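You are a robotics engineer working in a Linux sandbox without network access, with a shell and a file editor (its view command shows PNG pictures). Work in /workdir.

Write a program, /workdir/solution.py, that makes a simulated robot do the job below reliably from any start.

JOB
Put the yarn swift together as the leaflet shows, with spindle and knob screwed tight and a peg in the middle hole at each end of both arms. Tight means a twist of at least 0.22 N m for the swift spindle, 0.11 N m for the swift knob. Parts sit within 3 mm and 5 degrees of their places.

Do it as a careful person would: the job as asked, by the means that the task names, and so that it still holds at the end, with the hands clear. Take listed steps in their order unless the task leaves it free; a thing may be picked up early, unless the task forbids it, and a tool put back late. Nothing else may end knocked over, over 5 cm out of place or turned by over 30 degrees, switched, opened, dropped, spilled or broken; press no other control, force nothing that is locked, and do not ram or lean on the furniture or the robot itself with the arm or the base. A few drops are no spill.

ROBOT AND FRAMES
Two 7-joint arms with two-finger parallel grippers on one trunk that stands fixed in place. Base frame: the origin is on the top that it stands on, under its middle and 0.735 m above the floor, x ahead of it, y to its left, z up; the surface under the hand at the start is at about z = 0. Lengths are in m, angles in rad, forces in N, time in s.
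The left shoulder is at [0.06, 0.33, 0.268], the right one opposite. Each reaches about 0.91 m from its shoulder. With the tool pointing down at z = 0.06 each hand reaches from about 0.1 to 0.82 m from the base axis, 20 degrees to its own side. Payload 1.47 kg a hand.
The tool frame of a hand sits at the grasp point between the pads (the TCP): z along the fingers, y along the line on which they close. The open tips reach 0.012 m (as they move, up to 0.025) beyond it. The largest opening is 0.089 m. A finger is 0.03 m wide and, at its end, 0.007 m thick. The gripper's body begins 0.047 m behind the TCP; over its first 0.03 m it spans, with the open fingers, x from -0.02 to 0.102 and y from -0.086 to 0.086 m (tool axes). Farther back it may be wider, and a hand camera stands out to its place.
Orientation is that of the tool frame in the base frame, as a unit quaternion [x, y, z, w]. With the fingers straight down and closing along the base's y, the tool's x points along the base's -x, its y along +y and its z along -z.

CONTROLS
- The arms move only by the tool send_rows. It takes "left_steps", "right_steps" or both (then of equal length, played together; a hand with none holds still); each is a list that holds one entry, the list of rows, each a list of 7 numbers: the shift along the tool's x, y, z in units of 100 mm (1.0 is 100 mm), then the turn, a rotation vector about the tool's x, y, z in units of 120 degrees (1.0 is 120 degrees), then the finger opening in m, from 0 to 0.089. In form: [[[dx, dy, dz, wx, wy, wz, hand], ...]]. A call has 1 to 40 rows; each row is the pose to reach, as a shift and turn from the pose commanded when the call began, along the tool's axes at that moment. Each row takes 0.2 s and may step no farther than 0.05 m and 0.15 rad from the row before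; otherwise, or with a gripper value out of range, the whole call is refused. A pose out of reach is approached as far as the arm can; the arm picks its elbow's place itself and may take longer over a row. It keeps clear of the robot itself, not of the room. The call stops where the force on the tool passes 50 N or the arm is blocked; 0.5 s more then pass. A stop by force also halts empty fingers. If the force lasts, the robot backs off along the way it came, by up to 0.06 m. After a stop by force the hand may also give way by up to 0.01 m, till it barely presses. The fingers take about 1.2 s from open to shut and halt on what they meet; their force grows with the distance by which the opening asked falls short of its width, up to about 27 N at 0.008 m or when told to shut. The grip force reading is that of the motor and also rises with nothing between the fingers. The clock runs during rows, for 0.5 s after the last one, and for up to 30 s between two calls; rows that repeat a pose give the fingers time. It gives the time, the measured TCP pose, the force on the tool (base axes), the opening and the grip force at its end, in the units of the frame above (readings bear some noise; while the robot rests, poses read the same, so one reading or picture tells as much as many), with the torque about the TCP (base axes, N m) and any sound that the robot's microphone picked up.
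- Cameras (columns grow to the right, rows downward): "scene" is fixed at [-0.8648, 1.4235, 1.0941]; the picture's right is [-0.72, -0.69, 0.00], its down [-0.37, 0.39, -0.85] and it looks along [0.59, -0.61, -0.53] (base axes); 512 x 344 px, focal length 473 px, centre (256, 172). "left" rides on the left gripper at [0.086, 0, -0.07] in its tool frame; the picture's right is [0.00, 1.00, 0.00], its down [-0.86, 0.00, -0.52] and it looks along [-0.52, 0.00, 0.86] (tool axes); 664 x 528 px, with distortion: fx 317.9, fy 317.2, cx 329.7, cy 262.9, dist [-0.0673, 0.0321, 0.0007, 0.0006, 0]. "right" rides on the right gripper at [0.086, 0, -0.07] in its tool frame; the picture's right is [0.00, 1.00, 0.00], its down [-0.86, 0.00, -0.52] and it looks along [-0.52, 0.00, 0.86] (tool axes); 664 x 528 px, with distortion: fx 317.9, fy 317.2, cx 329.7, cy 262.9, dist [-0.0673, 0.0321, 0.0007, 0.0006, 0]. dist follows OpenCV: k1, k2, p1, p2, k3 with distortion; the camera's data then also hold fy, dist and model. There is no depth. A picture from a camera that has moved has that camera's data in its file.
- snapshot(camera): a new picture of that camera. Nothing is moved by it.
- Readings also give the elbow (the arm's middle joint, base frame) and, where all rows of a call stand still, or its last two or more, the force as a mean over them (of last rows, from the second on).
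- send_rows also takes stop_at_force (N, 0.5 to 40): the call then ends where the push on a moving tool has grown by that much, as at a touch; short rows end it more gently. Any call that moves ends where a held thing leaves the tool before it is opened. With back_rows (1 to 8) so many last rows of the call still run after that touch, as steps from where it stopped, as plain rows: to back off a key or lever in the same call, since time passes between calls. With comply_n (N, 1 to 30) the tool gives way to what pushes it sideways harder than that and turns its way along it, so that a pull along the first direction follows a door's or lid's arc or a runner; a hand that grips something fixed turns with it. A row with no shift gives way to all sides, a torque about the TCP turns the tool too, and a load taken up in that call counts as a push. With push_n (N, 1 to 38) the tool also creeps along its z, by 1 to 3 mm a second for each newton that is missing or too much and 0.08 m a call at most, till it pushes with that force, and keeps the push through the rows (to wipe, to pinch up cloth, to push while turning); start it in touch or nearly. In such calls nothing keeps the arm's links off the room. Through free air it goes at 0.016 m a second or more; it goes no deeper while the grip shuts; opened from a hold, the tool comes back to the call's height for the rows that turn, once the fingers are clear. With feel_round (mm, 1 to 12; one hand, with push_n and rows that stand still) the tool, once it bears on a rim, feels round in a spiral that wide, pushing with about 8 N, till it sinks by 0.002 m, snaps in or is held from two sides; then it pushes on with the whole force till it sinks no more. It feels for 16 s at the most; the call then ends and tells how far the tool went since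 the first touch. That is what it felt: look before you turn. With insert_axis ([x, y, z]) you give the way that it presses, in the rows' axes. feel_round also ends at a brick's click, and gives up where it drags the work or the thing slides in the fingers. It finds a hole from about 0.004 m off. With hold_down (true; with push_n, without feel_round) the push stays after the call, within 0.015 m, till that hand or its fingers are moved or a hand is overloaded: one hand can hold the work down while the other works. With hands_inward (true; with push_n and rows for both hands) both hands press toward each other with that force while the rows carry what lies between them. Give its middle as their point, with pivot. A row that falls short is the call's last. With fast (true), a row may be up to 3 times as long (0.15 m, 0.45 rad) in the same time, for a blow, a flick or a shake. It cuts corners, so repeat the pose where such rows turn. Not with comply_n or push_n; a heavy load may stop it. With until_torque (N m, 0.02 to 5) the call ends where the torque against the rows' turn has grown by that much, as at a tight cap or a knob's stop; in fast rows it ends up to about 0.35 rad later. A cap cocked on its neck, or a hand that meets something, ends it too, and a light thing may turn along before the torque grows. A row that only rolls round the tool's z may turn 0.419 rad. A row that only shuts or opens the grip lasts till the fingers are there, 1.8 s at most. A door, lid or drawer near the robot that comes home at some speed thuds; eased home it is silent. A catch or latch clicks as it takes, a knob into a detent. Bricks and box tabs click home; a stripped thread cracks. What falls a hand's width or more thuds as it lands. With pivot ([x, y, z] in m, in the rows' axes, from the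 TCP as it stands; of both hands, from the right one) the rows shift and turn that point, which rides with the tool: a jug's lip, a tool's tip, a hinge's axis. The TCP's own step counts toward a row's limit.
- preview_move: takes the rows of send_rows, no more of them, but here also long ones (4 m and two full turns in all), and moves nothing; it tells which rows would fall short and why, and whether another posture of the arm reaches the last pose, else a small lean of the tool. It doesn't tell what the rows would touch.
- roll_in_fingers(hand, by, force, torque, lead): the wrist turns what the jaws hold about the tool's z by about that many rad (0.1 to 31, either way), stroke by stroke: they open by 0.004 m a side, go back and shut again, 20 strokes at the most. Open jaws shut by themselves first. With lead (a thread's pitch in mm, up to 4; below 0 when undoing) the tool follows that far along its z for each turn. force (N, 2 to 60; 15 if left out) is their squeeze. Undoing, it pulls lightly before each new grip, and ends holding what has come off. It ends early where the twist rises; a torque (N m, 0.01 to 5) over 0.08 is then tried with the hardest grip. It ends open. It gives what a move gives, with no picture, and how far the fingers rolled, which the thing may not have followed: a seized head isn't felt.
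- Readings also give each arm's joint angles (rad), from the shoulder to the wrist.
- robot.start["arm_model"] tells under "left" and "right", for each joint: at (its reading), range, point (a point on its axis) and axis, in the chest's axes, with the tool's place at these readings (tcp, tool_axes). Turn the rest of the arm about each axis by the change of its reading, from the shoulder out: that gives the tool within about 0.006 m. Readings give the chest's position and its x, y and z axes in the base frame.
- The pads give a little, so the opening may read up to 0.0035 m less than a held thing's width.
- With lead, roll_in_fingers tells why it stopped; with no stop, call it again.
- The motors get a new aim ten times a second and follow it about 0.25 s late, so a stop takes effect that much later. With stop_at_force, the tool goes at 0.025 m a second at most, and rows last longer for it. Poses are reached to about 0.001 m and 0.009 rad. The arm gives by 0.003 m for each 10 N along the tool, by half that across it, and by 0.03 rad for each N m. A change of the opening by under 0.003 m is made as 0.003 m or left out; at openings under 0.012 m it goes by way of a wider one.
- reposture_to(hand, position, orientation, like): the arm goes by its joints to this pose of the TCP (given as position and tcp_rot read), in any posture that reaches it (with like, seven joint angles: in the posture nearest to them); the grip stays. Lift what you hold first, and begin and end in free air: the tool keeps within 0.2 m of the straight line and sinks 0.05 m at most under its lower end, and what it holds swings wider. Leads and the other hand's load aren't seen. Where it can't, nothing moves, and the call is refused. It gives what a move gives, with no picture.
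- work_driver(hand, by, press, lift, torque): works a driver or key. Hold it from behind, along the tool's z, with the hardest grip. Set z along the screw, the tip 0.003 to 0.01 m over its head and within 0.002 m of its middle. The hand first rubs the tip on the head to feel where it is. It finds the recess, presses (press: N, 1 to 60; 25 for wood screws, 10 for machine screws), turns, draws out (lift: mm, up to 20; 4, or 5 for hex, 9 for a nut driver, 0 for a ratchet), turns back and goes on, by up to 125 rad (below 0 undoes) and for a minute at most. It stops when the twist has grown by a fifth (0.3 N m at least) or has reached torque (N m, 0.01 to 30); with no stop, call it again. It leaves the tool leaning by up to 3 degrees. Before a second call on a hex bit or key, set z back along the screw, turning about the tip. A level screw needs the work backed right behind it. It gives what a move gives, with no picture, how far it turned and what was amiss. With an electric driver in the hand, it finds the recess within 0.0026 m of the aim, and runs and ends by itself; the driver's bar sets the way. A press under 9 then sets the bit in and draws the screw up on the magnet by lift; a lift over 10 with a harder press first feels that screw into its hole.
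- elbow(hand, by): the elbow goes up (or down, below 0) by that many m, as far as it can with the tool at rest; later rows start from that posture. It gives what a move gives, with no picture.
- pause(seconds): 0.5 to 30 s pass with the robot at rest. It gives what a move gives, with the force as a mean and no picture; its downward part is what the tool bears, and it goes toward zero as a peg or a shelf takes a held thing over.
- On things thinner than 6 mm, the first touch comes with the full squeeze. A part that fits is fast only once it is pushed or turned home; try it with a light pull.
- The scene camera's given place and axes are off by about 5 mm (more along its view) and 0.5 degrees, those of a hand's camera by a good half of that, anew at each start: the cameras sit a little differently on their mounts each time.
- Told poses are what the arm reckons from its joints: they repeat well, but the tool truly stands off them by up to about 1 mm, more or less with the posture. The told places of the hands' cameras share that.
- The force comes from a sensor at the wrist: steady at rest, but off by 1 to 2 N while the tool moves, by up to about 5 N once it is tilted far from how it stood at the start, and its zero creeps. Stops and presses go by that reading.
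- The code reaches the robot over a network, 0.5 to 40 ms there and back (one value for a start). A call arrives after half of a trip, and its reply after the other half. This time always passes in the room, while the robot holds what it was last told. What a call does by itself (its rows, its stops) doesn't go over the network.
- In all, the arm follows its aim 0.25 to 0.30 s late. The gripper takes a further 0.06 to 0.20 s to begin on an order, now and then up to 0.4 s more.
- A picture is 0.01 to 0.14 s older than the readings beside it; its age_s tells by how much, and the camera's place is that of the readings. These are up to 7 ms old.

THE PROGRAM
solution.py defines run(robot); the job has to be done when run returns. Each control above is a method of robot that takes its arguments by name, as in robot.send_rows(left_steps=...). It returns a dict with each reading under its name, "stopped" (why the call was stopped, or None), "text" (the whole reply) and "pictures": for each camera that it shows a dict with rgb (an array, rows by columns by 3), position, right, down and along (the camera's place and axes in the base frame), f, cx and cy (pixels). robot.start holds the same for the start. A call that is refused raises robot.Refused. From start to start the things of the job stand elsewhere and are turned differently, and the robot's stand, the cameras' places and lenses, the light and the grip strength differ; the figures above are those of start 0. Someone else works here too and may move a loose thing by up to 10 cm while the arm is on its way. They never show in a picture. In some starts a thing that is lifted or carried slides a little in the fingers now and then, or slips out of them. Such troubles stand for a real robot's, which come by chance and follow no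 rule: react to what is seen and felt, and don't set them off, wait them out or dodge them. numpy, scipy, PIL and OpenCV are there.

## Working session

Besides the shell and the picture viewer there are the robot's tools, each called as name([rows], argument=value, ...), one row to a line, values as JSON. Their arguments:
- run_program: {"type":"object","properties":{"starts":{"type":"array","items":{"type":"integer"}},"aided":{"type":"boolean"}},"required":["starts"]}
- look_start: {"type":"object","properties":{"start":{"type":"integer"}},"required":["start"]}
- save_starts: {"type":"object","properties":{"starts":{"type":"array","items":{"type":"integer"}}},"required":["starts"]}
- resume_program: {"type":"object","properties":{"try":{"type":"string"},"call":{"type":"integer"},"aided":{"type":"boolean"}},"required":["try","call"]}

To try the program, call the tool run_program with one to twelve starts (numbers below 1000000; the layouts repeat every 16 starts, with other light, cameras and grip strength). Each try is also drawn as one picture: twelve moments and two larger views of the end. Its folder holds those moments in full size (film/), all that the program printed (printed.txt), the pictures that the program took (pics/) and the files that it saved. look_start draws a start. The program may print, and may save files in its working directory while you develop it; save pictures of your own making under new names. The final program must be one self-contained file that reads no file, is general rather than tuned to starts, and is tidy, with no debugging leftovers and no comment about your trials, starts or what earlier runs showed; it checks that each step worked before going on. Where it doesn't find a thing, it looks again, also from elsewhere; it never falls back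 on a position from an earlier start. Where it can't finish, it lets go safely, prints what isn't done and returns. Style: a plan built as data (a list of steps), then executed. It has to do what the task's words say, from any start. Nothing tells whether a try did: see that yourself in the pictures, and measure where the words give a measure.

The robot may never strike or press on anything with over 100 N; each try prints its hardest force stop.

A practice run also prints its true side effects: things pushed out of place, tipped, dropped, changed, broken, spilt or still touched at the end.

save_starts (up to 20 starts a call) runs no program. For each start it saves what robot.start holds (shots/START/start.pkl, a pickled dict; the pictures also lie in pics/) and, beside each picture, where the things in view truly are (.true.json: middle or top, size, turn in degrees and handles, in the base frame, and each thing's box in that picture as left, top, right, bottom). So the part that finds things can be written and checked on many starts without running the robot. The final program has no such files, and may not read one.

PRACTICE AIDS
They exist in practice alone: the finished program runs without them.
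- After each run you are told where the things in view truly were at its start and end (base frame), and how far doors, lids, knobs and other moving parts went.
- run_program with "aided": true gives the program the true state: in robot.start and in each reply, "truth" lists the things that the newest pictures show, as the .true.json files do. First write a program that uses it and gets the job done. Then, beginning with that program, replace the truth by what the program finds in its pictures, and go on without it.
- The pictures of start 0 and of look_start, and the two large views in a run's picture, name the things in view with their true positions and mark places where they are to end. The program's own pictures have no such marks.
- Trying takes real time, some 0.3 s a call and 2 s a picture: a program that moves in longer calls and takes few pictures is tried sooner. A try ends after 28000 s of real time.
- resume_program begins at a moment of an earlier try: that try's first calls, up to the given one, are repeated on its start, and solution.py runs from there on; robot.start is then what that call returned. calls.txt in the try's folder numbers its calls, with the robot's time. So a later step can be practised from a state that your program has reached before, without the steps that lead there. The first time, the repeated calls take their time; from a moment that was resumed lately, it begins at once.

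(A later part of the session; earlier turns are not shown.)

```bash
cd /workdir && cat src/d_hand.py
```

```text
# ---------------------------------------------------------------- room to move

GRIPPER_BOXES = [((-0.02, 0.102), (-0.05, 0.05), (-0.077, -0.047)), ((-0.04, 0.11), (-0.06, 0.06), (-0.12, -0.077)),
                 ((-0.05, 0.05), (-0.06, 0.06), (-0.3, -0.12))]
FULL_OPENING = 0.089


@functools.lru_cache
def gripper_points(opening):
    return np.vstack([surface(sides, 0.008) for sides in finger_boxes(opening)]
                     + [surface(sides, 0.017) for sides in GRIPPER_BOXES])


class Terrain:
    """The heights of all that stands on the table, each thing widened by a margin."""
    ORIGIN, SIZE = np.array([-0.4, -1.1]), np.array([700, 1100])

    def __init__(self, scene, margin, *without):
        self.scene = scene
        solids = [apply(part.pose, corners) for part in scene.known(*without) for corners, _ in part.shape.solids]
        for x, y, radius in COLUMNS:
            solids += [circle(radius - margin, 0.012) + (x, y, 0), circle(radius - 0.012 - margin / 2, 0.5) + (x, y, 0)]
        heights = np.zeros(self.SIZE[::-1], np.float32)
        for solid in sorted(solids, key=lambda solid: solid[:, 2].max()):
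            fill(heights, solid, self.ORIGIN, solid[:, 2].max())
        self.heights = cv2.dilate(heights, disc(2 * margin))

    def clearance(self, points):
        """The least height of the points over what is under them."""
        if self.scene.board is None:
            return points[..., 2].min(-1) - LEAFLET_TOP
        cells = ((points[..., :2] - self.ORIGIN) / CELL).round().astype(int).clip(0, self.SIZE - 1)
        floor = np.maximum(self.scene.ground(points), self.scene.leaflet(points))
        return (points[..., 2] - np.maximum(floor, self.heights[cells[..., 1], cells[..., 0]])).min(-1)


# ---------------------------------------------------------------- a hand

TWIST_RANGE = (-2 * PI + 0.25, -0.25)   # of the tool's yaw against the arm's azimuth
GIVE = np.array([0.00015, 0.00015, 0.0003])     # how the arm yields along the tool's axes, per N


class Hand:
    """One arm with its gripper and camera.  aim is the commanded pose, tcp the measured one."""

    def __init__(self, robot, side):
        self.robot, self.side, self.shoulder = robot, side, SHOULDERS[side]
        self.outward = 1 if side == 'left' else -1
        self.mount = np.zeros(6)
        self.load = self.grip = self.taken_at = None    # the part held, its pose in the tool's frame, the tool's then
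        self.read(robot.start)
        self.aim, self.opening = self.tcp, FULL_OPENING

    def read(self, reply):
        def reading(name):
            return np.array(reply[f'{self.side}_{name}'])
        self.tcp = pose(reading('position'), Rotation.from_quat(reading('tcp_rot')).as_rotvec())
        self.force, self.torque, self.width = reading('wrist_force'), reading('ft_torque'), float(reading('width'))
        self.twist = self.outward * reading('joint angles')[6] - PI

    def look(self):
        reply = self.robot.snapshot(camera=self.side)
        return View(reply['pictures'][self.side], self.mount, self.tcp, self.width)

    # Poses round the shoulder: radius, azimuth, height, twist, and the tool's lean about two level axes.

    def polar(self, frame, twist=-PI):
        offset = frame[:3, 3] - self.shoulder
        azimuth = heading(offset)
        turned = about(z=-azimuth) @ frame @ DOWN
        leaning = lean(turned[:3, 2])
        yaw = heading((pose(turn=-leaning) @ turned)[:3, 0])
        return np.array([norm(offset[:2]), azimuth, frame[2, 3], twist + wrap(yaw - twist), *leaning[:2]])

    def unpolar(self, radius, azimuth, height, twist, lean_x=0.0, lean_y=0.0):
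        return (shift(*self.shoulder[:2], height) @ about(z=azimuth) @ shift(radius)
                @ about(lean_x, lean_y) @ tool(twist))

    def arc(self, start, end):
        change = end - start
        length = norm([change[0], change[1] * max(start[0], end[0]), change[2]])
        turn = (norm(change[4:]) + abs(change[1] + change[3])
                + abs(change[1]) * max(norm(start[4:]), norm(end[4:])))
        count = math.ceil(max(length / 0.04, turn / 0.13) - 1e-6)
        return [self.unpolar(*(start + change * k / count)) for k in range(1, count + 1)]

    def strain(self, frame):
        """A guess at how awkward a pose is for the arm; infinite where it is plainly out of reach."""
        wrist = apply(frame, [(0, 0, -0.3)])[0] - self.shoulder
        near, far, twist = norm(wrist[:2]), norm(wrist), self.polar(frame)[3]
        if near < 0.175 or far > 0.725 or not TWIST_RANGE[0] < twist < TWIST_RANGE[1]:
            return math.inf
        return max(0.26 - near, 0) * 8 + max(far - 0.6, 0) * 8 + 0.02 * (twist + PI) ** 2

    def body(self):
        """Points of the gripper and its load, in the tool's frame."""
        if self.load is None:
            return gripper_points(self.opening)
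        return np.vstack([gripper_points(round(self.width, 3)), self.load.at(self.grip).skin()])

    def ways(self, start, end, terrain, keep_out):
        """Ways between two polar poses, as (height, stops), that do their turning that far out from the shoulder."""
        body = self.body()
        first, last = (np.array([max(each[0], keep_out), *each[1:]]) for each in (start, end))
        swept = np.eye(6)[3] * (last[1] - first[1])
        for detour in ([], [np.r_[first[:3], last[3:]] + swept], [np.r_[last[:3], first[3:]] - swept],
                       [np.r_[0.36, (first[1:] + last[1:]) / 2]]):
            if all(TWIST_RANGE[0] < each[3] < TWIST_RANGE[1] for each in detour):
                stops = np.array([start, first, *detour, last, end]) * (1, 1, 0, 1, 1, 1)
                needs = [0.018 - terrain.clearance(apply(np.array([self.unpolar(*a)] + self.arc(a, b)), body)).min()
                         for a, b in zip(stops, stops[1:])]
                stops[:, 2] = np.max([needs[:1] + needs, needs + needs[-1:],
                                      [start[2]] * 2 + [min(start[2], end[2])] * len(detour) + [end[2]] * 2], axis=0)
                yield max(needs) + 0.02 * len(detour), [start, *stops, end]

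    def route(self, goal, terrain):
        """Poses to the goal: straight up, across as low as the terrain allows, and straight down."""
        start, end = self.polar(self.aim, self.twist), self.polar(goal)
        far = norm((self.aim - goal)[:2, 3]) > 0.05 or norm(end[3:] - start[3:]) > 0.5
        for keep_out in (0.27 * far, 0):
            ways = itertools.islice(self.ways(start, end, terrain, keep_out), None if far else 1)
            height, stops = min(ways, key=lambda way: way[0])
            if height < 0.4:
                return [each for a, b in zip(stops, stops[1:]) for each in self.arc(a, b)] + [goal]
        raise Setback(f'the {self.side} hand has no clear way')

    def rows(self, poses, opening):
        rows, last = [], np.zeros(3)
        for step in inv(self.aim) @ np.array(poses):
            turn = turn_of(step)
            last = min((turn * (1 + laps * 2 * PI / max(norm(turn), 1e-9)) for laps in (0, -1, 1, -2)),
                       key=lambda each: norm(each - last))
            rows.append([*map(float, step[:3, 3] / 0.1), *map(float, last / (2 * PI / 3)), float(opening)])
        return {self.side + '_steps': [rows]}

    def reaches(self, poses):
        poses = poses[::-math.ceil(len(poses) / 36)][::-1]
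        try:
            return self.robot.preview_move(**self.rows(poses, self.opening))['text'].startswith('every row is in reach')
        except self.robot.Refused:
            return False

    def send(self, poses, **options):
        """One call through the poses.  Returns whether it was stopped."""
        reply = self.robot.send_rows(**self.rows(poses, self.opening), **options)
        self.read(reply)
        (distance, angle), (miss, turn_miss) = apart(self.aim, poses[-1]), apart(poses[-1], self.tcp)
        lost = reply['stopped'] or miss > 0.005 or turn_miss > 0.05
        trust = 1.0 if lost else min(1.0, 10 * distance + angle)
        self.aim = between(poses[-1], self.tcp, trust)
        if self.load is not None:
            self.load.pose = self.tcp @ self.grip
            if self.width < self.load.shape.width - 0.007:
                part, self.load = self.load, None
                part.astray = True
                raise Setback(f'the {part.name} slipped out of the {self.side} hand')
        return bool(reply['stopped'])

    def play(self, poses):
        """Go through the poses in free air and come to rest."""
        poses = poses + poses[-1:] * 2
        for k in range(0, len(poses), 22):
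            chunk = poses[k:k + 22]
            if self.send(chunk) or apart(self.tcp, chunk[-1])[0] > 0.012 or apart(self.tcp, chunk[-1])[1] > 0.1:
                raise Setback(f'the {self.side} hand was held up on its way')

    def glide(self, goal, step=0.03):
        self.play(line(self.aim, goal, step))

    def rise(self, by, step=0.02):
        self.glide(shift(z=by) @ self.aim, step)

    def lower(self, height, force, step):
        """Go straight down to that height, or till the force grows by that much.  Returns whether it touched."""
        goal = shift(z=height - self.aim[2, 3]) @ self.aim
        poses = line(self.aim, goal, step)
        for k in range(0, len(poses), 40):
            if self.send(poses[k:k + 40], stop_at_force=force):
                self.aim = shift(z=self.tcp[2, 3] - height) @ goal
                return True
        return False

    def roll(self, angle, step, **options):
        """Turn about the tool's axis, clockwise from above.  Returns whether it was stopped."""
        count = min(math.ceil(abs(angle) / step), 40)
        return self.send([self.aim @ about(z=angle * k / count) for k in range(1, count + 1)], **options)

    def set_opening(self, opening):
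        if opening != self.opening:
            self.opening = opening
            self.send([self.aim])

    def ease(self, free_force):
        """Give way till the force reads as it did in free air."""
        axes = self.tcp[:3, :3]
        self.send([shift(*axes @ (GIVE * ((self.force - free_force) @ axes))) @ self.aim] * 2)
        self.aim = self.tcp
```

```bash
cd /workdir && cat src/e_work.py
```

```text
# ---------------------------------------------------------------- handling parts

YAWS = np.arange(24) * PI / 12
TIP = finger_reach(0.0)
HOVER = 0.05    # how far above a grasp the hand stops to look
GRIP_HEIGHTS = {RING: 0.001, KNOB: 0.005, SPINDLE: 0.005, PEG: 0.055}    # of the finger tips on a standing part


@dataclass
class Grasp:
    hand: Hand
    tcp: np.ndarray
    opening: float
    direct: bool    # whether the part can go from this grip straight to its place


def grips(part):
    """Ways to take a part as it lies: the tool's pose, how much higher it may stand, its drawback, if it is direct."""
    shape, frame, axis = part.shape, part.pose, part.pose[:3, 2]
    if shape.length:
        for end, (offset, drawback) in itertools.product((0, PI), ((0.038, 0), (0.055, 0.5), (0.0, 0.2))):
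            yield (frame @ about(z=end) @ shift(offset, 0, TIP + 0.003) @ tool(0), 0.005, drawback,
                   offset > 0 and tilt(frame) < 0.1)
    elif axis[2] > 0.6:
        centre = apply(frame, [(0, 0, GRIP_HEIGHTS[shape] + 0.003)])[0]
        leaning = tilt(frame) > 0.09
        for yaw in heading(axis) + np.array([0, PI]) if leaning else YAWS:
            for pitch, offset in itertools.product((0, -0.25, 0.25, -0.42, 0.42, -0.55, 0.55), (0, -0.008, 0.008)):
                tcp = pose(centre) @ tool(yaw, pitch) @ shift(offset, 0, 0.003 - TIP)
                yield tcp, 0.0035, abs(pitch) + 20 * abs(offset), not (pitch or offset or leaning)
    else:
        along = 0.05 if shape is PEG else shape.height / 2
        for pitch in (-0.26, -0.12):
            centre = apply(frame, [(0, 0, along)])[0]
            yield (pose(centre) @ tool(heading(axis) + PI, pitch) @ shift(0, 0, -0.014), 0.012, 1 + 3 * pitch, True)


def turns(shape):
    """The turns about its axis that leave a part looking the same."""
    return [about(z=yaw) for yaw in ((0, PI) if shape.length else YAWS)]


def in_the_way(part, bar):
    """Whether a loose part lies under a bar's place, or so near it that the fingers would find no room."""
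    return bar.gap(part.skin(), 2) < 0.008 or bar.gap([part.middle], 2) < part.shape.width / 2 + 0.03


class Bench:
    """The two hands at the table: seeing, taking and setting down."""

    def __init__(self, robot, parts):
        self.scene = Scene(parts)
        self.parts = self.scene.parts
        self.left, self.right = self.hands = [Hand(robot, side) for side in SHOULDERS]

    def other(self, hand):
        return self.left if hand is self.right else self.right

    def mounted(self):
        return [part for part in self.scene.known() if part.mounted]

    # Getting about

    def route(self, hand, goal):
        return hand.route(goal, Terrain(self.scene, 0.014, *([hand.load] if hand.load else [])))

    def park(self, hand):
        rest = hand.unpolar(0.42, 1.4 * hand.outward, 0.33, -PI)
        if apart(hand.tcp, rest)[0] > 0.03:
            hand.play(self.route(hand, rest))

    def travel(self, hand, goal):
        self.park(self.other(hand))
        hand.play(self.route(hand, goal))

    def first_in_reach(self, options, what):
        """The cheapest of the options (cost, hand, tool pose, height to come down from, ...) that the arm can reach."""
        for option in sorted((each for each in options if each[0] < math.inf), key=lambda each: each[0])[:30]:
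            _, hand, tcp, above = option[:4]
            self.park(self.other(hand))
            try:
                if hand.reaches(self.route(hand, shift(z=above) @ tcp) + [tcp]):
                    return option
            except Setback:
                continue
        raise Setback(f'no hand has a free way {what}')

    # Seeing

    def survey(self, radius=0.37):
        """Pictures of the whole table, by hand."""
        views = {}
        for hand in self.hands:
            for azimuth in (1.15, 0.4, -0.35, -1.1):
                self.travel(hand, hand.unpolar(radius, azimuth * hand.outward, 0.33, -PI) @ about(y=0.1))
                views.setdefault(hand, []).append(hand.look())
        return views

    def calibrate(self, hand, foot, views):
        """Find how the camera sits on the hand, by looking at the foot from all round."""
        azimuth = heading(foot.middle - hand.shoulder)
        for twist, height in ((-2.6, 0.2), (-0.8, 0.1), (-2.2, 0.075), (-3.8, 0.075), (-5.3, 0.1)):
            self.travel(hand, shift(*foot.middle[:2], height) @ tool(azimuth + twist))
            views = views + [hand.look()]
        hand.mount[:] = 0
        found = fit([foot.at(squared(foot))], views, FLAT, reach=14, mount=hand.mount)
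        if min(found.share(view=len(views) - k) for k in range(1, 6)) < 0.3 or found.quality < 0.7:
            hand.mount[:] = 0
            raise Setback(f'the {hand.side} camera does not see the {foot.name} in the same place from all sides')

    def locate(self, part, hand):
        """Measure a loose part from where the hand stands; if it is not where it was, look farther and farther."""
        views = [hand.look()]
        found = measure(part, views, self.scene.known(part), reach=14)
        if found.quality < 0.7:
            nearby = self.scene.search(part, views, around=part.middle, radius=0.15)
            found = nearby if nearby and nearby.quality > found.quality else found
        if found.quality > 0.55:
            part.pose = found.pose
        else:
            self.seek(part)

    def overlook(self, place):
        """Two pictures of a place, from well above it."""
        hand = min(self.hands, key=lambda hand: abs(norm((place - hand.shoulder)[:2]) - 0.33))
        radius, azimuth = hand.polar(pose(place))[:2]
        views = []
        for turn in (-0.2, 0.2):
            self.travel(hand, hand.unpolar(np.clip(radius + 0.03, 0.27, 0.55), azimuth + turn, 0.26, -PI + 2 * turn))
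            views.append(hand.look())
        return views

    def seek(self, part):
        """Find a part that is missing: first from above its last place, then all over the table."""
        found, part.astray = None, False
        if part.pose is not None:
            last, part.pose = part.middle, None
            found = self.scene.search(part, self.overlook(last), around=last)
        for radius in (0.3, 0.45):
            found = found or self.scene.search(part, sum(self.survey(radius).values(), []))
        if found is None:
            raise Setback(f'the {part.name} is nowhere to be seen')
        part.pose = found.pose

    def sight_swift(self, view, *without):
        """Measure what stands mounted, as one body."""
        parts = [part for part in self.mounted() if part not in without]
        found = fit(parts, [view], MOUNTED, swing=0.05, reach=14, others=self.scene.known(*parts))
        if found.share() < 0.4:
            raise Setback('the swift is not seen where it stood')
        for part, fitted in zip(parts, found.parts):
            part.pose = fitted.pose

    def sight_load(self, hand, view):
        """Measure how the load sits in the fingers."""
        load = hand.load
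        found = fit([load], [view], IN_FINGERS, placed(hand.tcp, apply(hand.tcp, [(0, 0, 0.015)])[0]), reach=11)
        if found.share() < 0.3:
            raise Setback(f'the {load.name} is not seen in the fingers as it was taken')
        load.pose, hand.grip = found.pose, inv(hand.tcp) @ found.pose

    # Taking and setting down

    def grasp_options(self, part, seat):
        terrain, options = Terrain(self.scene, 0.003, part), []
        seats = np.array([(part.pose if seat is None else seat) @ turn for turn in turns(part.shape)])
        for tcp, spare, drawback, direct in grips(part):
            for gap, cramped in ((0.018, 0), (0.009, 0.6)):
                opening = round(part.shape.width + gap + 0.004 * (part.shape is PEG), 3)
                points = np.vstack([gripper_points(opening), gripper_points(part.shape.width)])
                rise = max(0.0008 - terrain.clearance(apply(tcp, points)), 0)
                if rise <= spare:
                    break
            else:
                continue
            tcp = shift(z=rise) @ tcp
            for hand in self.hands:
                cost = hand.strain(tcp)
                if cost < math.inf:
                    onward = min(hand.strain(each) for each in seats @ inv(part.pose) @ tcp) if direct else math.inf
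                    distance, angle = apart(hand.aim, shift(z=HOVER) @ tcp)
                    cost += drawback + cramped + 100 * rise + min(onward, 4) + min(10 * distance + angle, 0.5)
                    options.append((cost, hand, tcp, HOVER, opening, onward < 4, part))
        return options

    def choose_grasp(self, part, seat, alike=()):
        """The best grasp on the part.  If one of the alike parts is easier to take, the two change names."""
        options = [option for each in (part, *alike) for option in self.grasp_options(each, seat)]
        _, hand, tcp, _, opening, direct, chosen = self.first_in_reach(options, f'to the {part.name}')
        part.pose, chosen.pose = chosen.pose, part.pose
        return Grasp(hand, tcp, opening, direct)

    def pick(self, part, seat=None, alike=()):
        """Take the part up, in a grip from which it can go to its seat if there is one."""
        if part.pose is None or part.astray:
            self.seek(part)
        grasp = self.choose_grasp(part, seat, alike)
        for _ in range(4):
            self.travel(grasp.hand, shift(z=HOVER) @ grasp.tcp)
            grasp.hand.set_opening(grasp.opening)
            self.locate(part, grasp.hand)
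            grasp = self.choose_grasp(part, seat)
            distance, angle = apart(grasp.hand.aim, shift(z=HOVER) @ grasp.tcp)
            if distance < 0.012 and angle < 0.2:
                break
        else:
            raise Setback(f'the {part.name} is seen in another place at every look')
        hand = grasp.hand
        hand.set_opening(grasp.opening)
        self.close_on(hand, part, grasp.tcp)
        hand.rise(0.02, step=0.005)
        return grasp

    def close_on(self, hand, part, tcp):
        """Come down round the part, see that it is still there, and grip it."""
        hand.glide(shift(z=hand.aim[2, 3] - tcp[2, 3]) @ tcp)
        if hand.lower(tcp[2, 3], 5, 0.004):
            if hand.tcp[2, 3] > tcp[2, 3] + 0.003:
                raise Setback(f'the fingers met something on their way down to the {part.name}')
            hand.rise(0.002)
        found = fit([part], [hand.look()], BETWEEN_FINGERS, shift(*part.middle), reach=8, others=self.scene.known(part))
        if found.share() < 0.3 or apart(found.pose, part.pose)[0] > 0.005:
            raise Setback(f'the {part.name} is not between the fingers')
        opening = hand.opening
        hand.set_opening(0.0)
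        if not -0.004 < hand.width - part.shape.width < 0.005:
            width = hand.width
            hand.set_opening(opening)
            raise Setback(f'the fingers closed to {width * 1000:.0f} mm, which is not the width of the {part.name}')
        grip = inv(hand.tcp) @ found.pose
        if part.shape.length:
            grip = placed(about(z=-wrap(heading(grip[:3, 0]), PI)) @ grip, grip[:3, 3])
        hand.taken_at = hand.tcp
        hand.load, hand.grip = part, shift(y=-apply(grip, [(0, 0, part.shape.height / 2)])[0, 1]) @ grip

    def release(self, hand):
        hand.load = None
        hand.set_opening(round(hand.width + 0.014, 3))

    def set_down(self, hand):
        """Lay the load, tilted as it was taken, on a free spot of the board that the swift will not need."""
        part, terrain, options = hand.load, Terrain(self.scene, 0.018, hand.load), []
        body = np.vstack([hand.body(), gripper_points(round(hand.width + 0.014, 3))])
        site = [Part('arm', LOWER_ARM, self.parts['lower foot'].pose @ about(z=yaw)) for yaw in (0, PI / 2)]
        taken = part.at(hand.taken_at @ hand.grip)
        yaws = YAWS[::3] - heading(taken.pose[:3, 0]) * bool(part.shape.length)
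        for spot in apply(self.scene.board.pose, box(np.arange(-0.4, 0.41, 0.04), np.arange(-0.11, 0.12, 0.037), (0,))):
            for yaw in yaws:
                tcp = pose(spot, (0, 0, yaw)) @ shift(*-taken.middle) @ hand.taken_at
                tcp = shift(z=BOARD_TOP - apply(tcp @ hand.grip, part.shape.corners)[:, 2].min()) @ tcp
                cost = hand.strain(tcp) + min(self.other(hand).strain(pose(spot) @ tool(PI)), 1) / 2
                if cost < math.inf and terrain.clearance(apply(tcp, body)) > -0.004:
                    laid = part.at(tcp @ hand.grip)
                    if not any(in_the_way(laid, arm) for arm in site) and self.scene.off_board(laid.skin()).max() < 0:
                        distance, angle = apart(hand.aim, tcp)
                        options.append((cost + 3 * distance + 0.2 * angle, hand, tcp, 0.02))
        tcp = self.first_in_reach(options, f'to set the {part.name} down')[2]
        self.travel(hand, shift(z=0.02) @ tcp)
        hand.lower(tcp[2, 3] - 0.008, 3, 0.002)
        self.release(hand)
        part.pose = squared(part.at(tcp @ hand.grip))
        hand.rise(HOVER)
        self.locate(part, hand)

    def fetch(self, part, seat):
        """Get the part into a hand that can seat it; set it down and take it anew if the first grip will not do."""
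        alike = [each for each in self.scene.known(part) if each.shape is part.shape and not each.mounted]
        for _ in range(3):
            grasp = self.pick(part, seat, alike)
            if grasp.direct:
                return grasp.hand
            self.set_down(grasp.hand)
        raise Setback(f'the {part.name} cannot be gripped so that it reaches its place')
```

```bash
cd /workdir && cat src/f_job.py; cat mk.py; cat shim.py
```

```text
# ---------------------------------------------------------------- the job

TAPS = [(0, 0), (1.3, 0), (-1.3, 0), (0, 1.3), (0, -1.3), (2.0, 1.3), (-2.0, -1.3), (2.0, -1.3), (-2.0, 1.3)]   # mm
SEATED = 0.003
STROKE = (-0.75, -5.45)     # the tool's twist at the beginning and the end of a screwing stroke


class Job(Bench):
    """The steps that the plan is made of."""

    def take_stock(self, step):
        """Find the board and all the parts."""
        views = self.survey()
        every = sum(views.values(), [])
        self.scene.find_board(every)
        foot = self.parts['lower foot']
        found = self.scene.search(foot, every, around=self.scene.board.middle, radius=0.13)
        if found is None:
            raise Setback('the lower foot is not seen on the board')
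        foot.pose = found.pose
        for hand in self.hands:
            self.calibrate(hand, foot, views[hand])
        for part in self.parts.values():
            if part.shape is not RACK:
                found = self.scene.search(part, every)
                part.pose = found and found.pose
        self.scene.find_board(every)
        pegs = np.array([part.pose[:2, 3] for part in self.scene.known() if part.shape is PEG])
        if len(pegs) > 1:
            row = np.linalg.svd(pegs - pegs.mean(0))[2][0]
            self.parts['rack'].pose = pose((*pegs.mean(0), BOARD_TOP), (0, 0, heading(row)))
        foot.mounted = True

    def seat(self, step):
        return (self.parts[step.on] if step.on else self.scene.board).pose @ step.offset

    def choose_seating(self, hand, step):
        """How to turn the load on its seat, so that the hand has room and reach."""
        terrain, options, here = Terrain(self.scene, 0.004, hand.load), [], hand.polar(hand.aim, hand.twist)
        for turn in turns(hand.load.shape):
            tcp = shift(z=step.rest) @ self.seat(step) @ turn @ inv(hand.grip)
            if terrain.clearance(apply(tcp, gripper_points(round(hand.width + 0.014, 3)))) > -0.003:
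                there = hand.polar(tcp)
                cost = hand.strain(tcp) + 0.1 * abs(there[1] + there[3] - here[1] - here[3])
                if step.fasten is Job.catch_thread:
                    cost += abs(there[3] - STROKE[0])
                options.append((cost, hand, tcp, step.entry - step.rest + 0.03, turn))
        return self.first_in_reach(options, f'to the place of the {step.part}')[4]

    def feel_in(self, hand, step, goal):
        """Lower the load onto its seat, trying a little to each side where it meets a rim.  Returns if it got there."""
        floor, rim = goal[2, 3] + step.rest, goal[2, 3] + step.entry
        for tap in TAPS:
            aside = about(z=heading(goal[:3, 1]) + PI / 2)[:3, :2] @ tap / 1000
            hand.glide(shift(*aside) @ shift(z=step.entry + 0.004) @ goal, 0.01)
            if (not hand.lower(max(rim - 0.005, floor - 0.003), 3, 0.001)
                    or hand.tcp[2, 3] < max(rim - 0.003, floor + SEATED)):
                break
            hand.rise(0.003)
        else:
            return False
        for tap in TAPS:
            hand.lower(floor - 0.003, 5, 0.002)
            if hand.tcp[2, 3] < floor + SEATED:
                return True
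            hand.rise(0.003)
            hand.glide(shift(*aside) @ shift(z=hand.aim[2, 3] - goal[2, 3]) @ goal @ shift(*np.divide(tap, 2000)))
        return False

    def put(self, step):
        """Bring a part to its seat."""
        part = self.parts[step.part]
        for other in self.scene.known(part) if part.shape.length else ():
            if not other.mounted and other.shape not in (BLOCK, RACK) and in_the_way(other, part.at(self.seat(step))):
                self.set_down(self.pick(other).hand)
        hand = self.fetch(part, self.seat(step))
        turn = self.choose_seating(hand, step)
        for _ in range(2):
            self.travel(hand, shift(z=step.entry + 0.03) @ self.seat(step) @ turn @ inv(hand.grip))
            view, free_force = hand.look(), hand.force
            self.sight_load(hand, view)
            self.sight_swift(view)
            goal = self.seat(step) @ turn @ inv(hand.grip)
            if self.feel_in(hand, step, goal) and (step.fasten is None or step.fasten(self, hand, goal, free_force)):
                break
        else:
            raise Setback(f'the {part.name} does not go into its place')
        hand.ease(free_force)
        self.release(hand)
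        part.pose = shift(z=step.rest * (step.fasten is not Job.press_home)) @ self.seat(step) @ turn
        part.mounted = True
        hand.rise(HOVER)
        self.sight_swift(hand.look())

    def catch_thread(self, hand, goal, free_force):
        """Give the load its first turn, and pull lightly.  Returns whether it holds."""
        hand.roll(hand.twist - STROKE[1], 0.12, push_n=5, until_torque=0.15)
        hand.ease(free_force)
        held = hand.send(line(hand.aim, shift(z=0.005) @ hand.aim, 0.0005), stop_at_force=2)
        return held

    def press_home(self, hand, goal, free_force):
        """Push the load down its hole.  Returns whether it went home."""
        for force in (8, 12, 16, 20):
            hand.lower(goal[2, 3] - 0.014, force, 0.001)
            if hand.tcp[2, 3] < goal[2, 3] + 0.001:
                break
        return True

    def on_axis(self, hand, part, twist):
        """The tool's pose for turning a standing part."""
        place = apply(part.pose, [(0, 0, 0.008 + TIP)])[0]
        return pose(place) @ tool(heading(place - hand.shoulder) + twist)

    def grip_mounted(self, hand, part, where):
        """Grip a mounted part from above; where() gives the tool's pose for it."""
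        self.travel(hand, shift(z=HOVER) @ where())
        hand.set_opening(part.shape.width + 0.016)
        self.sight_swift(hand.look())
        hand.glide(shift(z=HOVER) @ where())
        if hand.lower(where()[2, 3], 5, 0.004):
            raise Setback(f'the fingers met something on their way down to the {part.name}')
        hand.set_opening(0.0)

    def screw(self, step):
        """Turn a part down its thread, stroke by stroke, and tighten it; the push keeps the feet from turning."""
        part = self.parts[step.part]
        hand = min(self.hands, key=lambda hand: hand.strain(self.on_axis(hand, part, -PI)))
        self.grip_mounted(hand, part, lambda: self.on_axis(hand, part, STROKE[0]))
        for _ in range(16):
            if (hand.roll(hand.twist - STROKE[1], 0.12, push_n=7, until_torque=0.15)
                    and hand.roll(0.48, 0.012, push_n=step.push, until_torque=step.torque)):
                break
            hand.set_opening(part.shape.width + 0.012)
            part.pose = shift(z=max(self.seat(step)[2, 3] - part.pose[2, 3], -0.0009)) @ part.pose
            hand.aim = hand.tcp
            hand.roll(hand.twist - STROKE[0], 0.4)
            hand.glide(self.on_axis(hand, part, STROKE[0]))
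            hand.set_opening(0.0)
        else:
            raise Setback(f'the {part.name} turns and turns without coming to bear')
        self.release(hand)
        part.pose = self.seat(step)
        hand.aim = hand.tcp
        hand.rise(HOVER)
        self.sight_swift(hand.look())

    def inspect(self, step):
        for view in self.overlook(self.parts['lower foot'].middle):
            self.sight_swift(view)

    def recover(self):
        """Get both hands empty and clear."""
        for hand in self.hands:
            hand.aim = hand.tcp
            if hand.load is not None:
                self.set_down(hand)
            elif hand.opening == 0:
                self.release(hand)


@dataclass
class Step:
    action: object
    part: str = None
    on: str = None              # the part that it is placed by
    offset: np.ndarray = None   # its place in that part's frame
    entry: float = 0.0          # how far above its place it meets the rim or the tip
    rest: float = 0.0           # how far above its place it comes to rest on a thread or in a tight hole
    fasten: object = None       # what is done then, before the fingers let go
    push: float = 0.0
    torque: float = 0.0


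CROSSWISE = about(z=PI / 2)
PARTS = {'lower foot': LOWER_FOOT, 'upper foot': UPPER_FOOT, 'lower arm': LOWER_ARM, 'upper arm': UPPER_ARM,
         **{f'peg {k}': PEG for k in range(1, 5)}, 'spindle': SPINDLE, 'knob': KNOB,
         'lower ring': RING, 'upper ring': RING, 'block': BLOCK, 'rack': RACK}

PLAN = [
    Step(Job.take_stock),
    Step(Job.put, 'upper foot', 'lower foot', CROSSWISE, entry=0.022),
    Step(Job.put, 'spindle', 'lower foot', shift(z=0.022), entry=0.0165, rest=0.0063),
    Step(Job.screw, 'spindle', 'lower foot', shift(z=0.022), push=20, torque=0.4),
    Step(Job.put, 'lower ring', 'spindle', shift(z=0.0244), entry=0.0446),
    Step(Job.put, 'lower arm', 'lower foot', shift(z=0.0544), entry=0.0366),
    Step(Job.put, 'upper arm', 'lower arm', CROSSWISE, entry=0.0276),
    Step(Job.put, 'upper ring', 'spindle', shift(z=0.0504), entry=0.0186),
    Step(Job.put, 'knob', 'spindle', shift(z=0.0584), entry=0.0106, rest=0.009, fasten=Job.catch_thread),
    Step(Job.screw, 'knob', 'spindle', shift(z=0.0584), push=12, torque=0.24),
    *(Step(Job.put, f'peg {k}', arm, shift(end * PEG_HOLES[1], 0, LOWER_ARM.height), entry=0.016, rest=0.011,
           fasten=Job.press_home)
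      for k, (arm, end) in enumerate(itertools.product(('lower arm', 'upper arm'), (1, -1)), 1)),
    Step(Job.inspect),
]


def run(robot):
    job = Job(robot, [Part(name, shape) for name, shape in PARTS.items()])
    for step in PLAN:
        for _ in range(3):
            try:
                step.action(job, step)
                break
            except Setback as setback:
                print(setback)
                job.recover()
        else:
            return
    for hand in job.hands:
        job.park(hand)
"""mk.py final | mk.py [from=RUN:STEP] [stop=N] [x=FILE]"""
import sys,glob,base64,pickle
A=dict(a.split('=') if '=' in a else (a,1) for a in sys.argv[1:])
src='\n\n\n'.join(open(f).read().strip('\n') for f in sorted(glob.glob('/workdir/src/*.py')))+'\n'
if 'final' not in A:
    state,call,step='',0,0
    if 'from' in A:
        run,k=A['from'].split(':');raw=open(f'/workdir/runs/{run}/state_{k}.pkl','rb').read();d=pickle.loads(raw)
        state,call,step=base64.b64encode(raw).decode(),d['call'],int(A.get('step',d['step'] if isinstance(d['step'],int) else 99))
        print('resume',run,'call',call,'step',step)
    src+=f"\nRESUME_STATE={state!r}\nRESUME_CALL={call}\nRESUME_STEP={step}\nSTOP_STEP={int(A.get('stop',99))}\n"+open('/workdir/shim.py').read()
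    if 'x' in A: src+='\n'+open(A['x']).read()
compile(src,'solution.py','exec');open('/workdir/solution.py','w').write(src)


# ================================================================ DEV SHIM
import pickle, base64, time, traceback, os
np.set_printoptions(precision=4, suppress=True, linewidth=200)
_LOG = open('log.txt', 'w')
def log(*a):
    print(*a, file=_LOG, flush=True)
def _p(T):
    if T is None: return 'None'
    e = Rotation.from_matrix(T[:3, :3]).as_euler('ZYX', degrees=True)
    return '(%.1f %.1f %.1f y%.1f t%.1f)' % (*(T[:3, 3] * 1000), e[0], np.degrees(tilt(T)))
class _Robot:
    def __init__(s, robot):
        s._r = robot; s.start = robot.start; s.Refused = robot.Refused; s.n = RESUME_CALL; s.shots = []; s.truth = robot.start.get('truth'); s.t = 0
    def __getattr__(s, name):
        def f(**kw):
            r = getattr(s._r, name)(**kw)
            s.n += 1
            if name == 'preview_move':
                if not r['text'].startswith('every'): log('      preview:', r['text'][:170])
                return r
            s.t = r.get('time', s.t)
            if r.get('truth'): s.truth = r['truth']
            if name != 'snapshot':
                side = kw.get('hand') or ('left' if 'left_steps' in kw else 'right')
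                o = {k: v for k, v in kw.items() if 'steps' not in k}
                ex = ' | '.join(l for l in r['text'].split('\n') if not l.startswith(('left_', 'right_', 'chest', 'time', 'left joints', 'right joints', 'truth')))
                ex = ex.replace("the force on the tool changed by as much as was asked; the commanded pose now lies on the row's line, as far along as the tool got", 'TOUCH').replace('the torque grew by the amount asked; the commanded pose is now the measured one', 'TORQUE')
                log('      #%d %.0fs %s %s n%d %s' % (s.n, s.t, name[:4], side[0], len(kw.get(side + '_steps', [[]])[0]), o or ''), np.round(np.array(r[side + '_position']) * 1000, 1), 'w%.1f' % (r[side + '_width'] * 1000),
                    'F', np.round(r[side + '_wrist_force'], 1), 'T', np.round(r[side + '_ft_torque'], 2), ex[:260])
            else:
                s.last = r
            return r
        return f
_look = Hand.look
def _dev_look(s):
    v = _look(s); R = s.robot; pic = dict(R.last['pictures'][s.side])
    pic['rgb'] = cv2.imencode('.jpg', pic['rgb'], [cv2.IMWRITE_JPEG_QUALITY, 97, cv2.IMWRITE_JPEG_SAMPLING_FACTOR, cv2.IMWRITE_JPEG_SAMPLING_FACTOR_444])[1]
    R.shots.append(dict(call=R.n, side=s.side, pic=pic, tcp=s.tcp, w=s.width, mount=s.mount.copy(), truth=R.last.get('truth'), grip=s.grip, load=s.load and s.load.name,
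                        before={p.name: (p.pose, p.mounted) for p in JOB.parts.values()}))
    log('      #%d shot %d %s' % (R.n, len(R.shots) - 1, s.side)); return v
Hand.look = _dev_look
def terr(part):
    T = JOB.left.robot.truth
    if not T or part.pose is None: return ''
    key = {'lower foot': 'lower swift foot', 'upper foot': 'upper swift foot'}.get(part.name, [w for w in part.name.split() if w not in ('lower', 'upper')][0])
    T = [x for x in T if key in x['name'] and ('arm' not in part.name or (x['tilt'] > 90) == ('upper' in part.name))]
    if not T: return ''
    c = part.shape.corners; mid = apply(part.pose, [(c.min(0) + c.max(0)) / 2])[0]
    x = min(T, key=lambda x: norm(x['centre'] - mid)); return 'err %s true %s y%.0f t%d' % (np.round((mid - x['centre']) * 1000, 1), x['centre'], x['yaw'], x['tilt'])
def truth(*keys):
    for x in JOB.left.robot.truth or []:
        if any(k in x['name'] for k in keys): log('   T', x['name'], x['centre'], x['yaw'], x['tilt'])
def _after(cls, name, text):
    f = getattr(cls, name, None)
    if f is None: return
    def g(s, *a, **k):
        t0 = time.process_time()
        try: r = f(s, *a, **k)
        except Setback as e:
            log('  !', name, e); raise
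        if name in ('locate', 'sight_load', 'sight_swift', 'close_on') and JOB.left.robot.shots: JOB.left.robot.shots[-1]['after'] = {p.name: (p.pose, p.mounted) for p in JOB.parts.values()}
        log('   ', name, text(s, r, *a, **k), '%.1fs' % (time.process_time() - t0)); return r
    setattr(cls, name, g)
_fit = fit
def fit(*a, **k):
    global LAST
    LAST = _fit(*a, **k); return LAST
_after(Scene, 'search', lambda s, r, p, *a, **k: (p.name, r and ('q%.2f' % r.quality, _p(r.pose), terr(r.parts[0]))))
_after(Bench, 'calibrate', lambda s, r, h, *a: (h.side, np.round(h.mount * 1000, 1).tolist(), 'q%.2f' % LAST.quality))
_after(Bench, 'locate', lambda s, r, p, h: (p.name, 'q%.2f' % LAST.quality, _p(p.pose), terr(p)))
_after(Bench, 'close_on', lambda s, r, h, p, t: (p.name, 'sh%.2f' % LAST.share(), _p(LAST.pose), terr(LAST.parts[0]), 'grip', _p(h.grip)))
_after(Bench, 'sight_load', lambda s, r, h, v: ('sh%.2f' % LAST.share(), 'grip', _p(h.grip), terr(h.load)))
_after(Bench, 'sight_swift', lambda s, r, *a: ('sh%.2f' % LAST.share(), [(p.name, '%.2f' % LAST.share(part=k), _p(p.pose)) for k, p in enumerate(LAST.parts) if p.shape.length or k == len(LAST.parts) - 1], terr(LAST.parts[0])))
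_after(Bench, 'choose_grasp', lambda s, r, p, *a: (p.name, r.hand.side, np.round(r.hand.polar(r.tcp), 3).tolist(), r.opening, r.direct))
_after(Job, 'feel_in', lambda s, r, h, st, g: (r, 'goal', _p(g), 'off', np.round((h.tcp - g)[:3, 3] * 1000, 1)))
_after(Job, 'catch_thread', lambda s, r, h, g, f: (r, 'off', np.round((h.tcp - g)[:3, 3] * 1000, 1)))
_after(Job, 'press_home', lambda s, r, h, g, f: (r, 'off', np.round((h.tcp - g)[:3, 3] * 1000, 1)))
_after(Bench, 'set_down', lambda s, r, h: '')
_init = Job.__init__
def _dev_init(s, robot, *a):
    global JOB
    _init(s, robot, *a); JOB = s
    if RESUME_STATE:
        st = pickle.loads(base64.b64decode(RESUME_STATE))
        for n, (T, m, *_) in st['parts'].items():
            if n in s.parts: s.parts[n].pose, s.parts[n].mounted = T, m
        s.scene.board = Part('board', BOARD, st['board'])
        for h, d in zip(s.hands, st['hands']):
            h.__dict__.update(d); h.load = h.load and s.parts[h.load]
Job.__init__ = _dev_init
def checkpoint(k):
    s = JOB; n = s.left.robot.n
    if s.scene.board is not None:
        pickle.dump(dict(call=n, step=k, board=s.scene.board.pose, parts={p.name: (p.pose, p.mounted) for p in s.parts.values()},
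                         hands=[dict(mount=h.mount, aim=h.aim, opening=h.opening, grip=h.grip, taken_at=h.taken_at, load=h.load and h.load.name) for h in s.hands]), open('state_%s.pkl' % k, 'wb'))
    log('=== STEP', k, 'call', n)
SEEN = []
def dump(): pickle.dump(JOB.left.robot.shots, open('shots.pkl', 'wb'))
def _wrap_step(k, st):
    act = st.action
    def a(job, step):
        checkpoint(k if k not in SEEN else '%dr%d' % (k, SEEN.count(k))); SEEN.append(k); log('===', act.__name__, step.part)
        try: act(job, step)
        except Setback as e:
            log('  !!', e); dump(); raise
        for p in job.mounted(): log('      M', p.name, _p(p.pose), terr(p))
        dump()
    a.__name__ = act.__name__; a.__doc__ = act.__doc__
    st.action = a
_run = run
def run(robot):
    R = _Robot(robot)
    for k, st in enumerate(PLAN): _wrap_step(k, st)
    del PLAN[STOP_STEP:]
    n = len(PLAN)
    del PLAN[:RESUME_STEP]
    t0 = time.process_time()
    try:
        _run(R); checkpoint(n)
        if 'experiment' in globals(): experiment(JOB)
    except Exception:
        log(traceback.format_exc()); print(traceback.format_exc()[-700:])
    finally:
        pickle.dump(R.shots, open('shots.pkl', 'wb'))
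        print('calls', R.n, 'shots', len(R.shots), 'sim %.0f cpu %.0f' % (R.t, time.process_time() - t0))
```

```bash
cd /workdir && cat src/b_see.py
```

```text
# ---------------------------------------------------------------- pictures

SHOULDERS = {'left': np.array([0.06, 0.33, 0.268]), 'right': np.array([0.06, -0.33, 0.268])}
COLUMNS = [(*shoulder[:2], 0.064) for shoulder in SHOULDERS.values()] + [(0.03, 0.0, 0.05)]   # x, y, radius


def finger_reach(opening):
    """How far the finger tips stand beyond the TCP."""
    return float(np.interp(opening, (0.03, 0.04, 0.05, 0.07, 0.089), (0.025, 0.024, 0.0229, 0.0186, 0.0121)))


def finger_boxes(opening):
    """The fingers and their links in the tool's frame, as (xs, ys, zs)."""
    inner, tip = opening / 2, finger_reach(opening)
    pieces = ((0.015, 0.007, 0.0, 0.02), (0.015, 0.013, 0.018, 0.04), (0.018, 0.024, 0.036, 0.06),
              (0.018, 0.045, 0.055, 0.085))
    return [((-wide, wide), (side * inner, side * (inner + thick)), (tip - end, tip - start))
            for side in (-1, 1) for wide, thick, start, end in pieces]


class View:
    """A picture of a hand camera.  mount is that camera's correction: a shift and a turn in its own axes."""

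    def __init__(self, picture, mount, tcp, opening):
        self.image = cv2.GaussianBlur(picture['rgb'].astype(np.float32), (0, 0), 0.7)
        axes = np.column_stack([picture['right'], picture['down'], picture['along']])
        self.told = pose(picture['position'], Rotation.from_matrix(axes).as_rotvec())
        self.focal = np.array([picture['f'], picture.get('fy', picture['f'])])
        self.centre = np.array([picture['cx'], picture['cy']])
        self.distortion = picture.get('dist', (0, 0, 0, 0, 0))
        self.mount, self.tcp, self.opening = mount, tcp, opening
        self.refresh()

    def refresh(self):
        """Take up the present correction, and mask what the gripper hides."""
        self.camera = self.told @ pose(self.mount[:3], self.mount[3:])
        self.free = np.ones(self.image.shape[:2], np.uint8)
        for piece in finger_boxes(self.opening):
            self.paint(self.free, apply(self.tcp, box(*piece)), 0)
        self.free[-50:] = 0
        self.free = cv2.erode(self.free, np.ones((5, 5), np.uint8), borderValue=0)

    def paint(self, image, corners, value):
        if self.depth(corners).min() > 0.005:
            cv2.fillConvexPoly(image, cv2.convexHull(self.project(corners).round().astype(np.int32)), value)

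    def depth(self, points):
        return (points - self.camera[:3, 3]) @ self.camera[:3, 2]

    def rays(self, points):
        local = (points - self.camera[:3, 3]) @ self.camera[:3, :3]
        return local[..., :2] / np.maximum(local[..., 2:], 0.005)

    def project(self, points):
        k1, k2, p1, p2, k3 = self.distortion
        x, y = np.moveaxis(self.rays(points), -1, 0)
        r = np.minimum(x * x + y * y, 2.5)
        gain = 1 + r * (k1 + r * (k2 + r * k3))
        bent = [x * gain + 2 * p1 * x * y + p2 * (r + 2 * x * x), y * gain + 2 * p2 * x * y + p1 * (r + 2 * y * y)]
        return np.stack(bent, -1) * self.focal + self.centre

    def sample(self, image, pixels):
        """Values of an image at a 2-d array of pixel places; 0 outside it."""
        return cv2.remap(image, pixels.clip(-9, 9999).astype(np.float32), None, cv2.INTER_LINEAR)

    def shows(self, pixels):
        return self.sample(self.free, pixels) > 0


# ---------------------------------------------------------------- fitting outlines

FLAT = (0.01, 0.01, 0.0003, 0.002, 0.002, 0.2)      # how far a pose may be off: x, y, z and turns about them
LEANING = (0.01, 0.01, 0.004, 0.3, 0.3, 0.2)
MOUNTED = (0.005, 0.005, 0.001, 0.002, 0.002, 0.1)
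BETWEEN_FINGERS = (0.003, 0.003, 0.0005, 0.005, 0.005, 0.03)
IN_FINGERS = (0.002, 0.001, 0.001, 0.01, 0.05, 0.01)    # along and about the tool's axes
MOUNT_SLACK = (0.003, 0.003, 0.005, 0.006, 0.006, 0.006)
PICTURE_DRIFT = 1.0                                 # pixels


class Silhouette:
    """The outline of a convex solid in a view."""

    def __init__(self, view, corners, paint):
        rays = view.rays(corners)
        order = cv2.convexHull((rays * 1000).astype(np.float32), returnPoints=False).ravel()
        sides = np.roll(rays[order], -1, 0) - rays[order]
        self.corners, self.paint, self.top = corners[order], paint, corners[:, 2].max()
        self.depths = np.maximum(view.depth(self.corners), 0.005)
        self.lengths = norm(sides, axis=1) + 1e-12
        self.normals = np.column_stack([sides[:, 1], -sides[:, 0]]) / self.lengths[:, None]
        self.offsets = (rays[order] * self.normals).sum(1)

    def points(self, spacing):
        """Points of the solid, evenly spread along the outline, and its outward normals there."""
        ends = np.concatenate([[0], np.cumsum(np.minimum(self.lengths, 3))])
        along = np.arange(spacing / 2, ends[-1], spacing)
        side = np.searchsorted(ends, along) - 1
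        following = (side + 1) % len(self.corners)
        share = (along - ends[side]) / np.diff(ends)[side]
        near, far = (1 - share) / self.depths[side], share / self.depths[following]
        share = (far / (near + far))[:, None]
        return self.corners[side] * (1 - share) + self.corners[following] * share, self.normals[side]

    def covers(self, rays):
        return (rays @ self.normals.T - self.offsets).max(1) < 0


def silhouettes(view, part):
    return [Silhouette(view, apply(part.pose, corners), paint) for corners, paint in part.shape.solids]


BORDER, CREASE, FAINT = 0, -1, -2       # labels of outline points; k > 0 is the rim of the kth bore


def outline(view, part, own, foreign):
    """Where a part should show edges: points, outward normals, paints and labels."""
    shape, pixel, to_part = part.shape, 1 / view.focal[0], inv(part.pose)
    facing = np.sign(apply(to_part, [view.camera[:3, 3]])[0, 2])
    pieces = []
    for solid, (corners, paint) in zip(own, shape.solids):
        covers = [each for each in own if each is not solid] + foreign
        pieces.append((solid, 4 * pixel, FAINT if paint == 'steel' else BORDER, covers, None))
        if paint != 'steel' and shape is not BOARD:
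            face = corners[facing * corners[:, 2] > (facing * corners[:, 2]).max() - 0.0015]
            pieces.append((Silhouette(view, apply(part.pose, face), 'crease'), 4 * pixel,
                           CREASE if shape.length else FAINT, covers, solid))
    for label, (x, z, radius) in enumerate(shape.bores, 1):
        rim = Silhouette(view, apply(part.pose, circle(radius, z, x)), 'bore')
        pieces.append((rim, rim.lengths.sum() / 16, label, foreign, None))
    found = []
    for piece, spacing, label, covers, within in pieces:
        points, normals = piece.points(spacing)
        if len(points):
            keep = view.shows(view.project(points)[None])[0] & (view.depth(points) > 0.02)
            rays, out = view.rays(points), 1.5 * pixel * normals
            for cover in covers:
                keep &= ~(cover.covers(rays + out) & (cover.paint == piece.paint))
                keep &= ~((cover.covers(rays + out) | cover.covers(rays - out)) & (cover.top > points[:, 2] + 0.001))
            if within is not None:
                keep &= within.covers(rays + 2 * out)
            if shape.length and shape is not BOARD:     # a bar's lower edges are lost in its shadow
                keep &= np.abs(apply(to_part, points)[:, 2] - shape.height * (facing < 0)) > 0.001
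            count = keep.sum()
            found.append((points[keep], normals[keep], np.tile(PAINTS[piece.paint], (count, 1, 1)),
                          np.full(count, label), np.full(count, piece.paint in ('bore', 'crease'))))
    return [np.concatenate(column) for column in zip(*found)]


def find_edges(view, pixels, normals, paints, by_brightness, reach):
    """Offset and strength of the likeliest edge along each normal, within reach pixels."""
    steps = np.arange(-reach - 2, reach + 2.01, 0.5)
    lines = pixels[:, None] + steps[None, :, None] * normals[:, None]
    across = (normals[:, ::-1] * (-1, 1))[:, None]
    colour = sum(view.sample(view.image, lines + k * across) for k in (-1.2, 0, 1.2)) / 3
    slope = np.einsum('nsc,npc->nsp', colour[:, :-2] - colour[:, 2:], paints).max(2)
    free = view.shows(lines)
    peak = free[:, :-2] & free[:, 2:] & (slope >= np.roll(slope, 1, 1)) & (slope > np.roll(slope, -1, 1))
    peak[:, [0, -1]] = False
    index, steps = np.arange(1, len(steps) - 1), steps[1:-1]
    inner, outer = (colour[:, (index + k).clip(0, len(index) + 1)] + 4 for k in (-3, 3))
    light_in, light_out = inner.sum(2, keepdims=True), outer.sum(2, keepdims=True)
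    change = norm(inner / light_in - outer / light_out, axis=2) + 0.08 * np.abs(np.log(light_in / light_out))[..., 0]
    score = np.where(by_brightness[:, None], slope, change * np.sqrt((slope / 12).clip(0, 1)))
    best = (score * peak * np.exp(-0.6 * (steps / reach) ** 2)).argmax(1).clip(1, len(steps) - 2)
    rows = np.arange(len(best))
    before, at, after = (slope[rows, best + k] for k in (-1, 0, 1))
    offset = steps[best] + (0.25 * (before - after) / np.minimum(before - 2 * at + after, -1e-6)).clip(-0.3, 0.3)
    return offset, at * peak[rows, best]


@dataclass
class Fit:
    parts: list         # at their fitted poses
    marks: np.ndarray   # per outline point: view, part, label, whether on an edge, whether red just inside

    def share(self, view=None, part=None, label=None):
        """The share of the chosen outline points that lie on an edge."""
        marks = self.marks[(self.marks[:, 2] != FAINT) | (self.marks[:, 3] > 0)]
        for column, wanted in enumerate((view, part, label)):
            if wanted is not None:
                marks = marks[marks[:, column] == wanted]
        return marks[:, 3].sum() / max(len(marks), 12)

    @property
    def quality(self):
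        """From 0 to 1: how well the first part fits, by its edges, its middle hole and its colour."""
        shape, own = self.parts[0].shape, self.marks[(self.marks[:, 1] == 0) & (self.marks[:, 2] == BORDER)]
        edges = (self.share(part=0) + max((self.share(view, 0) for view in set(own[:, 0])), default=0)) / 2
        red = own[:, 4].sum() / max(len(own), 1)
        plausible = red > 0.3 if shape.solids[0][1] == 'red' else red < 0.6
        return (0.6 * edges + 0.4 * self.share(part=0, label=1) if shape.bores else edges) * (1 if plausible else 0.5)

    @property
    def pose(self):
        return self.parts[0].pose


def fit(parts, views, slack, frame=None, swing=0.0, reach=8, others=(), mount=None):
    """Move the parts as one body, about the frame's origin and axes, till their outlines lie on the views' edges.

    Bars may also swing singly about the frame's z.  Others only hide things.  A given mount is fitted as well.
    The unknowns are: the body's pose, the swings, a small drift of each picture, and the mount.
    """
    frame = parts[0].pose if frame is None else frame
    local = [inv(frame) @ part.pose for part in parts]
    swings = [max(swing * bool(part.shape.length), 1e-7) for part in parts]
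    drifts = [PICTURE_DRIFT if len(views) > 1 else 1e-3] * 2 * len(views)
    slack = np.concatenate([slack, swings, drifts, MOUNT_SLACK if mount is not None else []])
    state = np.concatenate([np.zeros(6 + len(swings) + len(drifts)), mount if mount is not None else []])
    drift = state[6 + len(swings):][:len(drifts)].reshape(-1, 2)
    hiding = [[solid for other in others for solid in silhouettes(view, other)] for view in views]

    def moved():
        body = frame @ pose(state[:3], state[3:6])
        return body, [part.at(body @ about(z=state[6 + k]) @ local[k]) for k, part in enumerate(parts)]

    marks = np.zeros((0, 5), int)
    for span in [r for r in (20, 14, 11, 8, 6, 4) if r <= reach] + [3, 2, 2]:
        body, now = moved()
        rows, edges, labels, reds = [], [], [], []
        for v, view in enumerate(views):
            solids = [silhouettes(view, part) for part in now]
            for k, part in enumerate(now):
                foreign = hiding[v] + [solid for j, group in enumerate(solids) if j != k for solid in group]
                edge = outline(view, part, solids[k], foreign)
                if not edge or len(edge[0]) < 3:
                    continue
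                points, normals, paints, label, by_brightness = edge
                pixels = view.project(points)
                pull = ((view.project(points + 1e-5 * np.eye(3)[:, None]) - pixels) * normals).sum(2).T / 1e-5
                twist = np.cross(points - body[:3, 3], pull) @ body[:3, :3]
                row = [pull @ frame[:3, :3], twist, twist[:, 2:] * (np.arange(len(parts)) == k),
                       np.kron(np.arange(len(views)) == v, normals)]
                if mount is not None:
                    axes = view.camera[:3, :3]
                    row += [-pull @ axes, -np.cross(points - view.camera[:3, 3], pull) @ axes]
                rows.append(np.hstack(row))
                edges.append(find_edges(view, pixels + drift[v], normals, paints, by_brightness, span))
                labels += [(v, k, each) for each in label]
                inside = view.sample(view.image, (pixels + drift[v] - 2.5 * normals)[None])[0] + 3
                reds += list(inside[:, 0] > 1.35 * inside[:, 1])
        if not rows:
            break
        rows, (offset, strength) = np.vstack(rows), np.hstack(edges)
        step = np.zeros(len(state))
        for round_ in range(6):
            scale = max(0.6, span / (1 + round_) / 1.5)
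            weight = ((strength - 2) / 8).clip(0, 1) / (1 + ((offset - rows @ step) / scale) ** 2) ** 2 / (2 * scale) ** 2
            step = np.linalg.solve(rows.T @ (rows * weight[:, None]) + np.diag(slack ** -2.0),
                                   rows.T @ (weight * offset) - state / slack ** 2)
        state += step
        marks = np.column_stack([labels, (np.abs(offset - rows @ step) < 1.3) & (strength > 4), reds])
        if mount is not None:
            mount[:] = state[-6:]
            for view in views:
                view.refresh()
    return Fit(moved()[1], marks)
```

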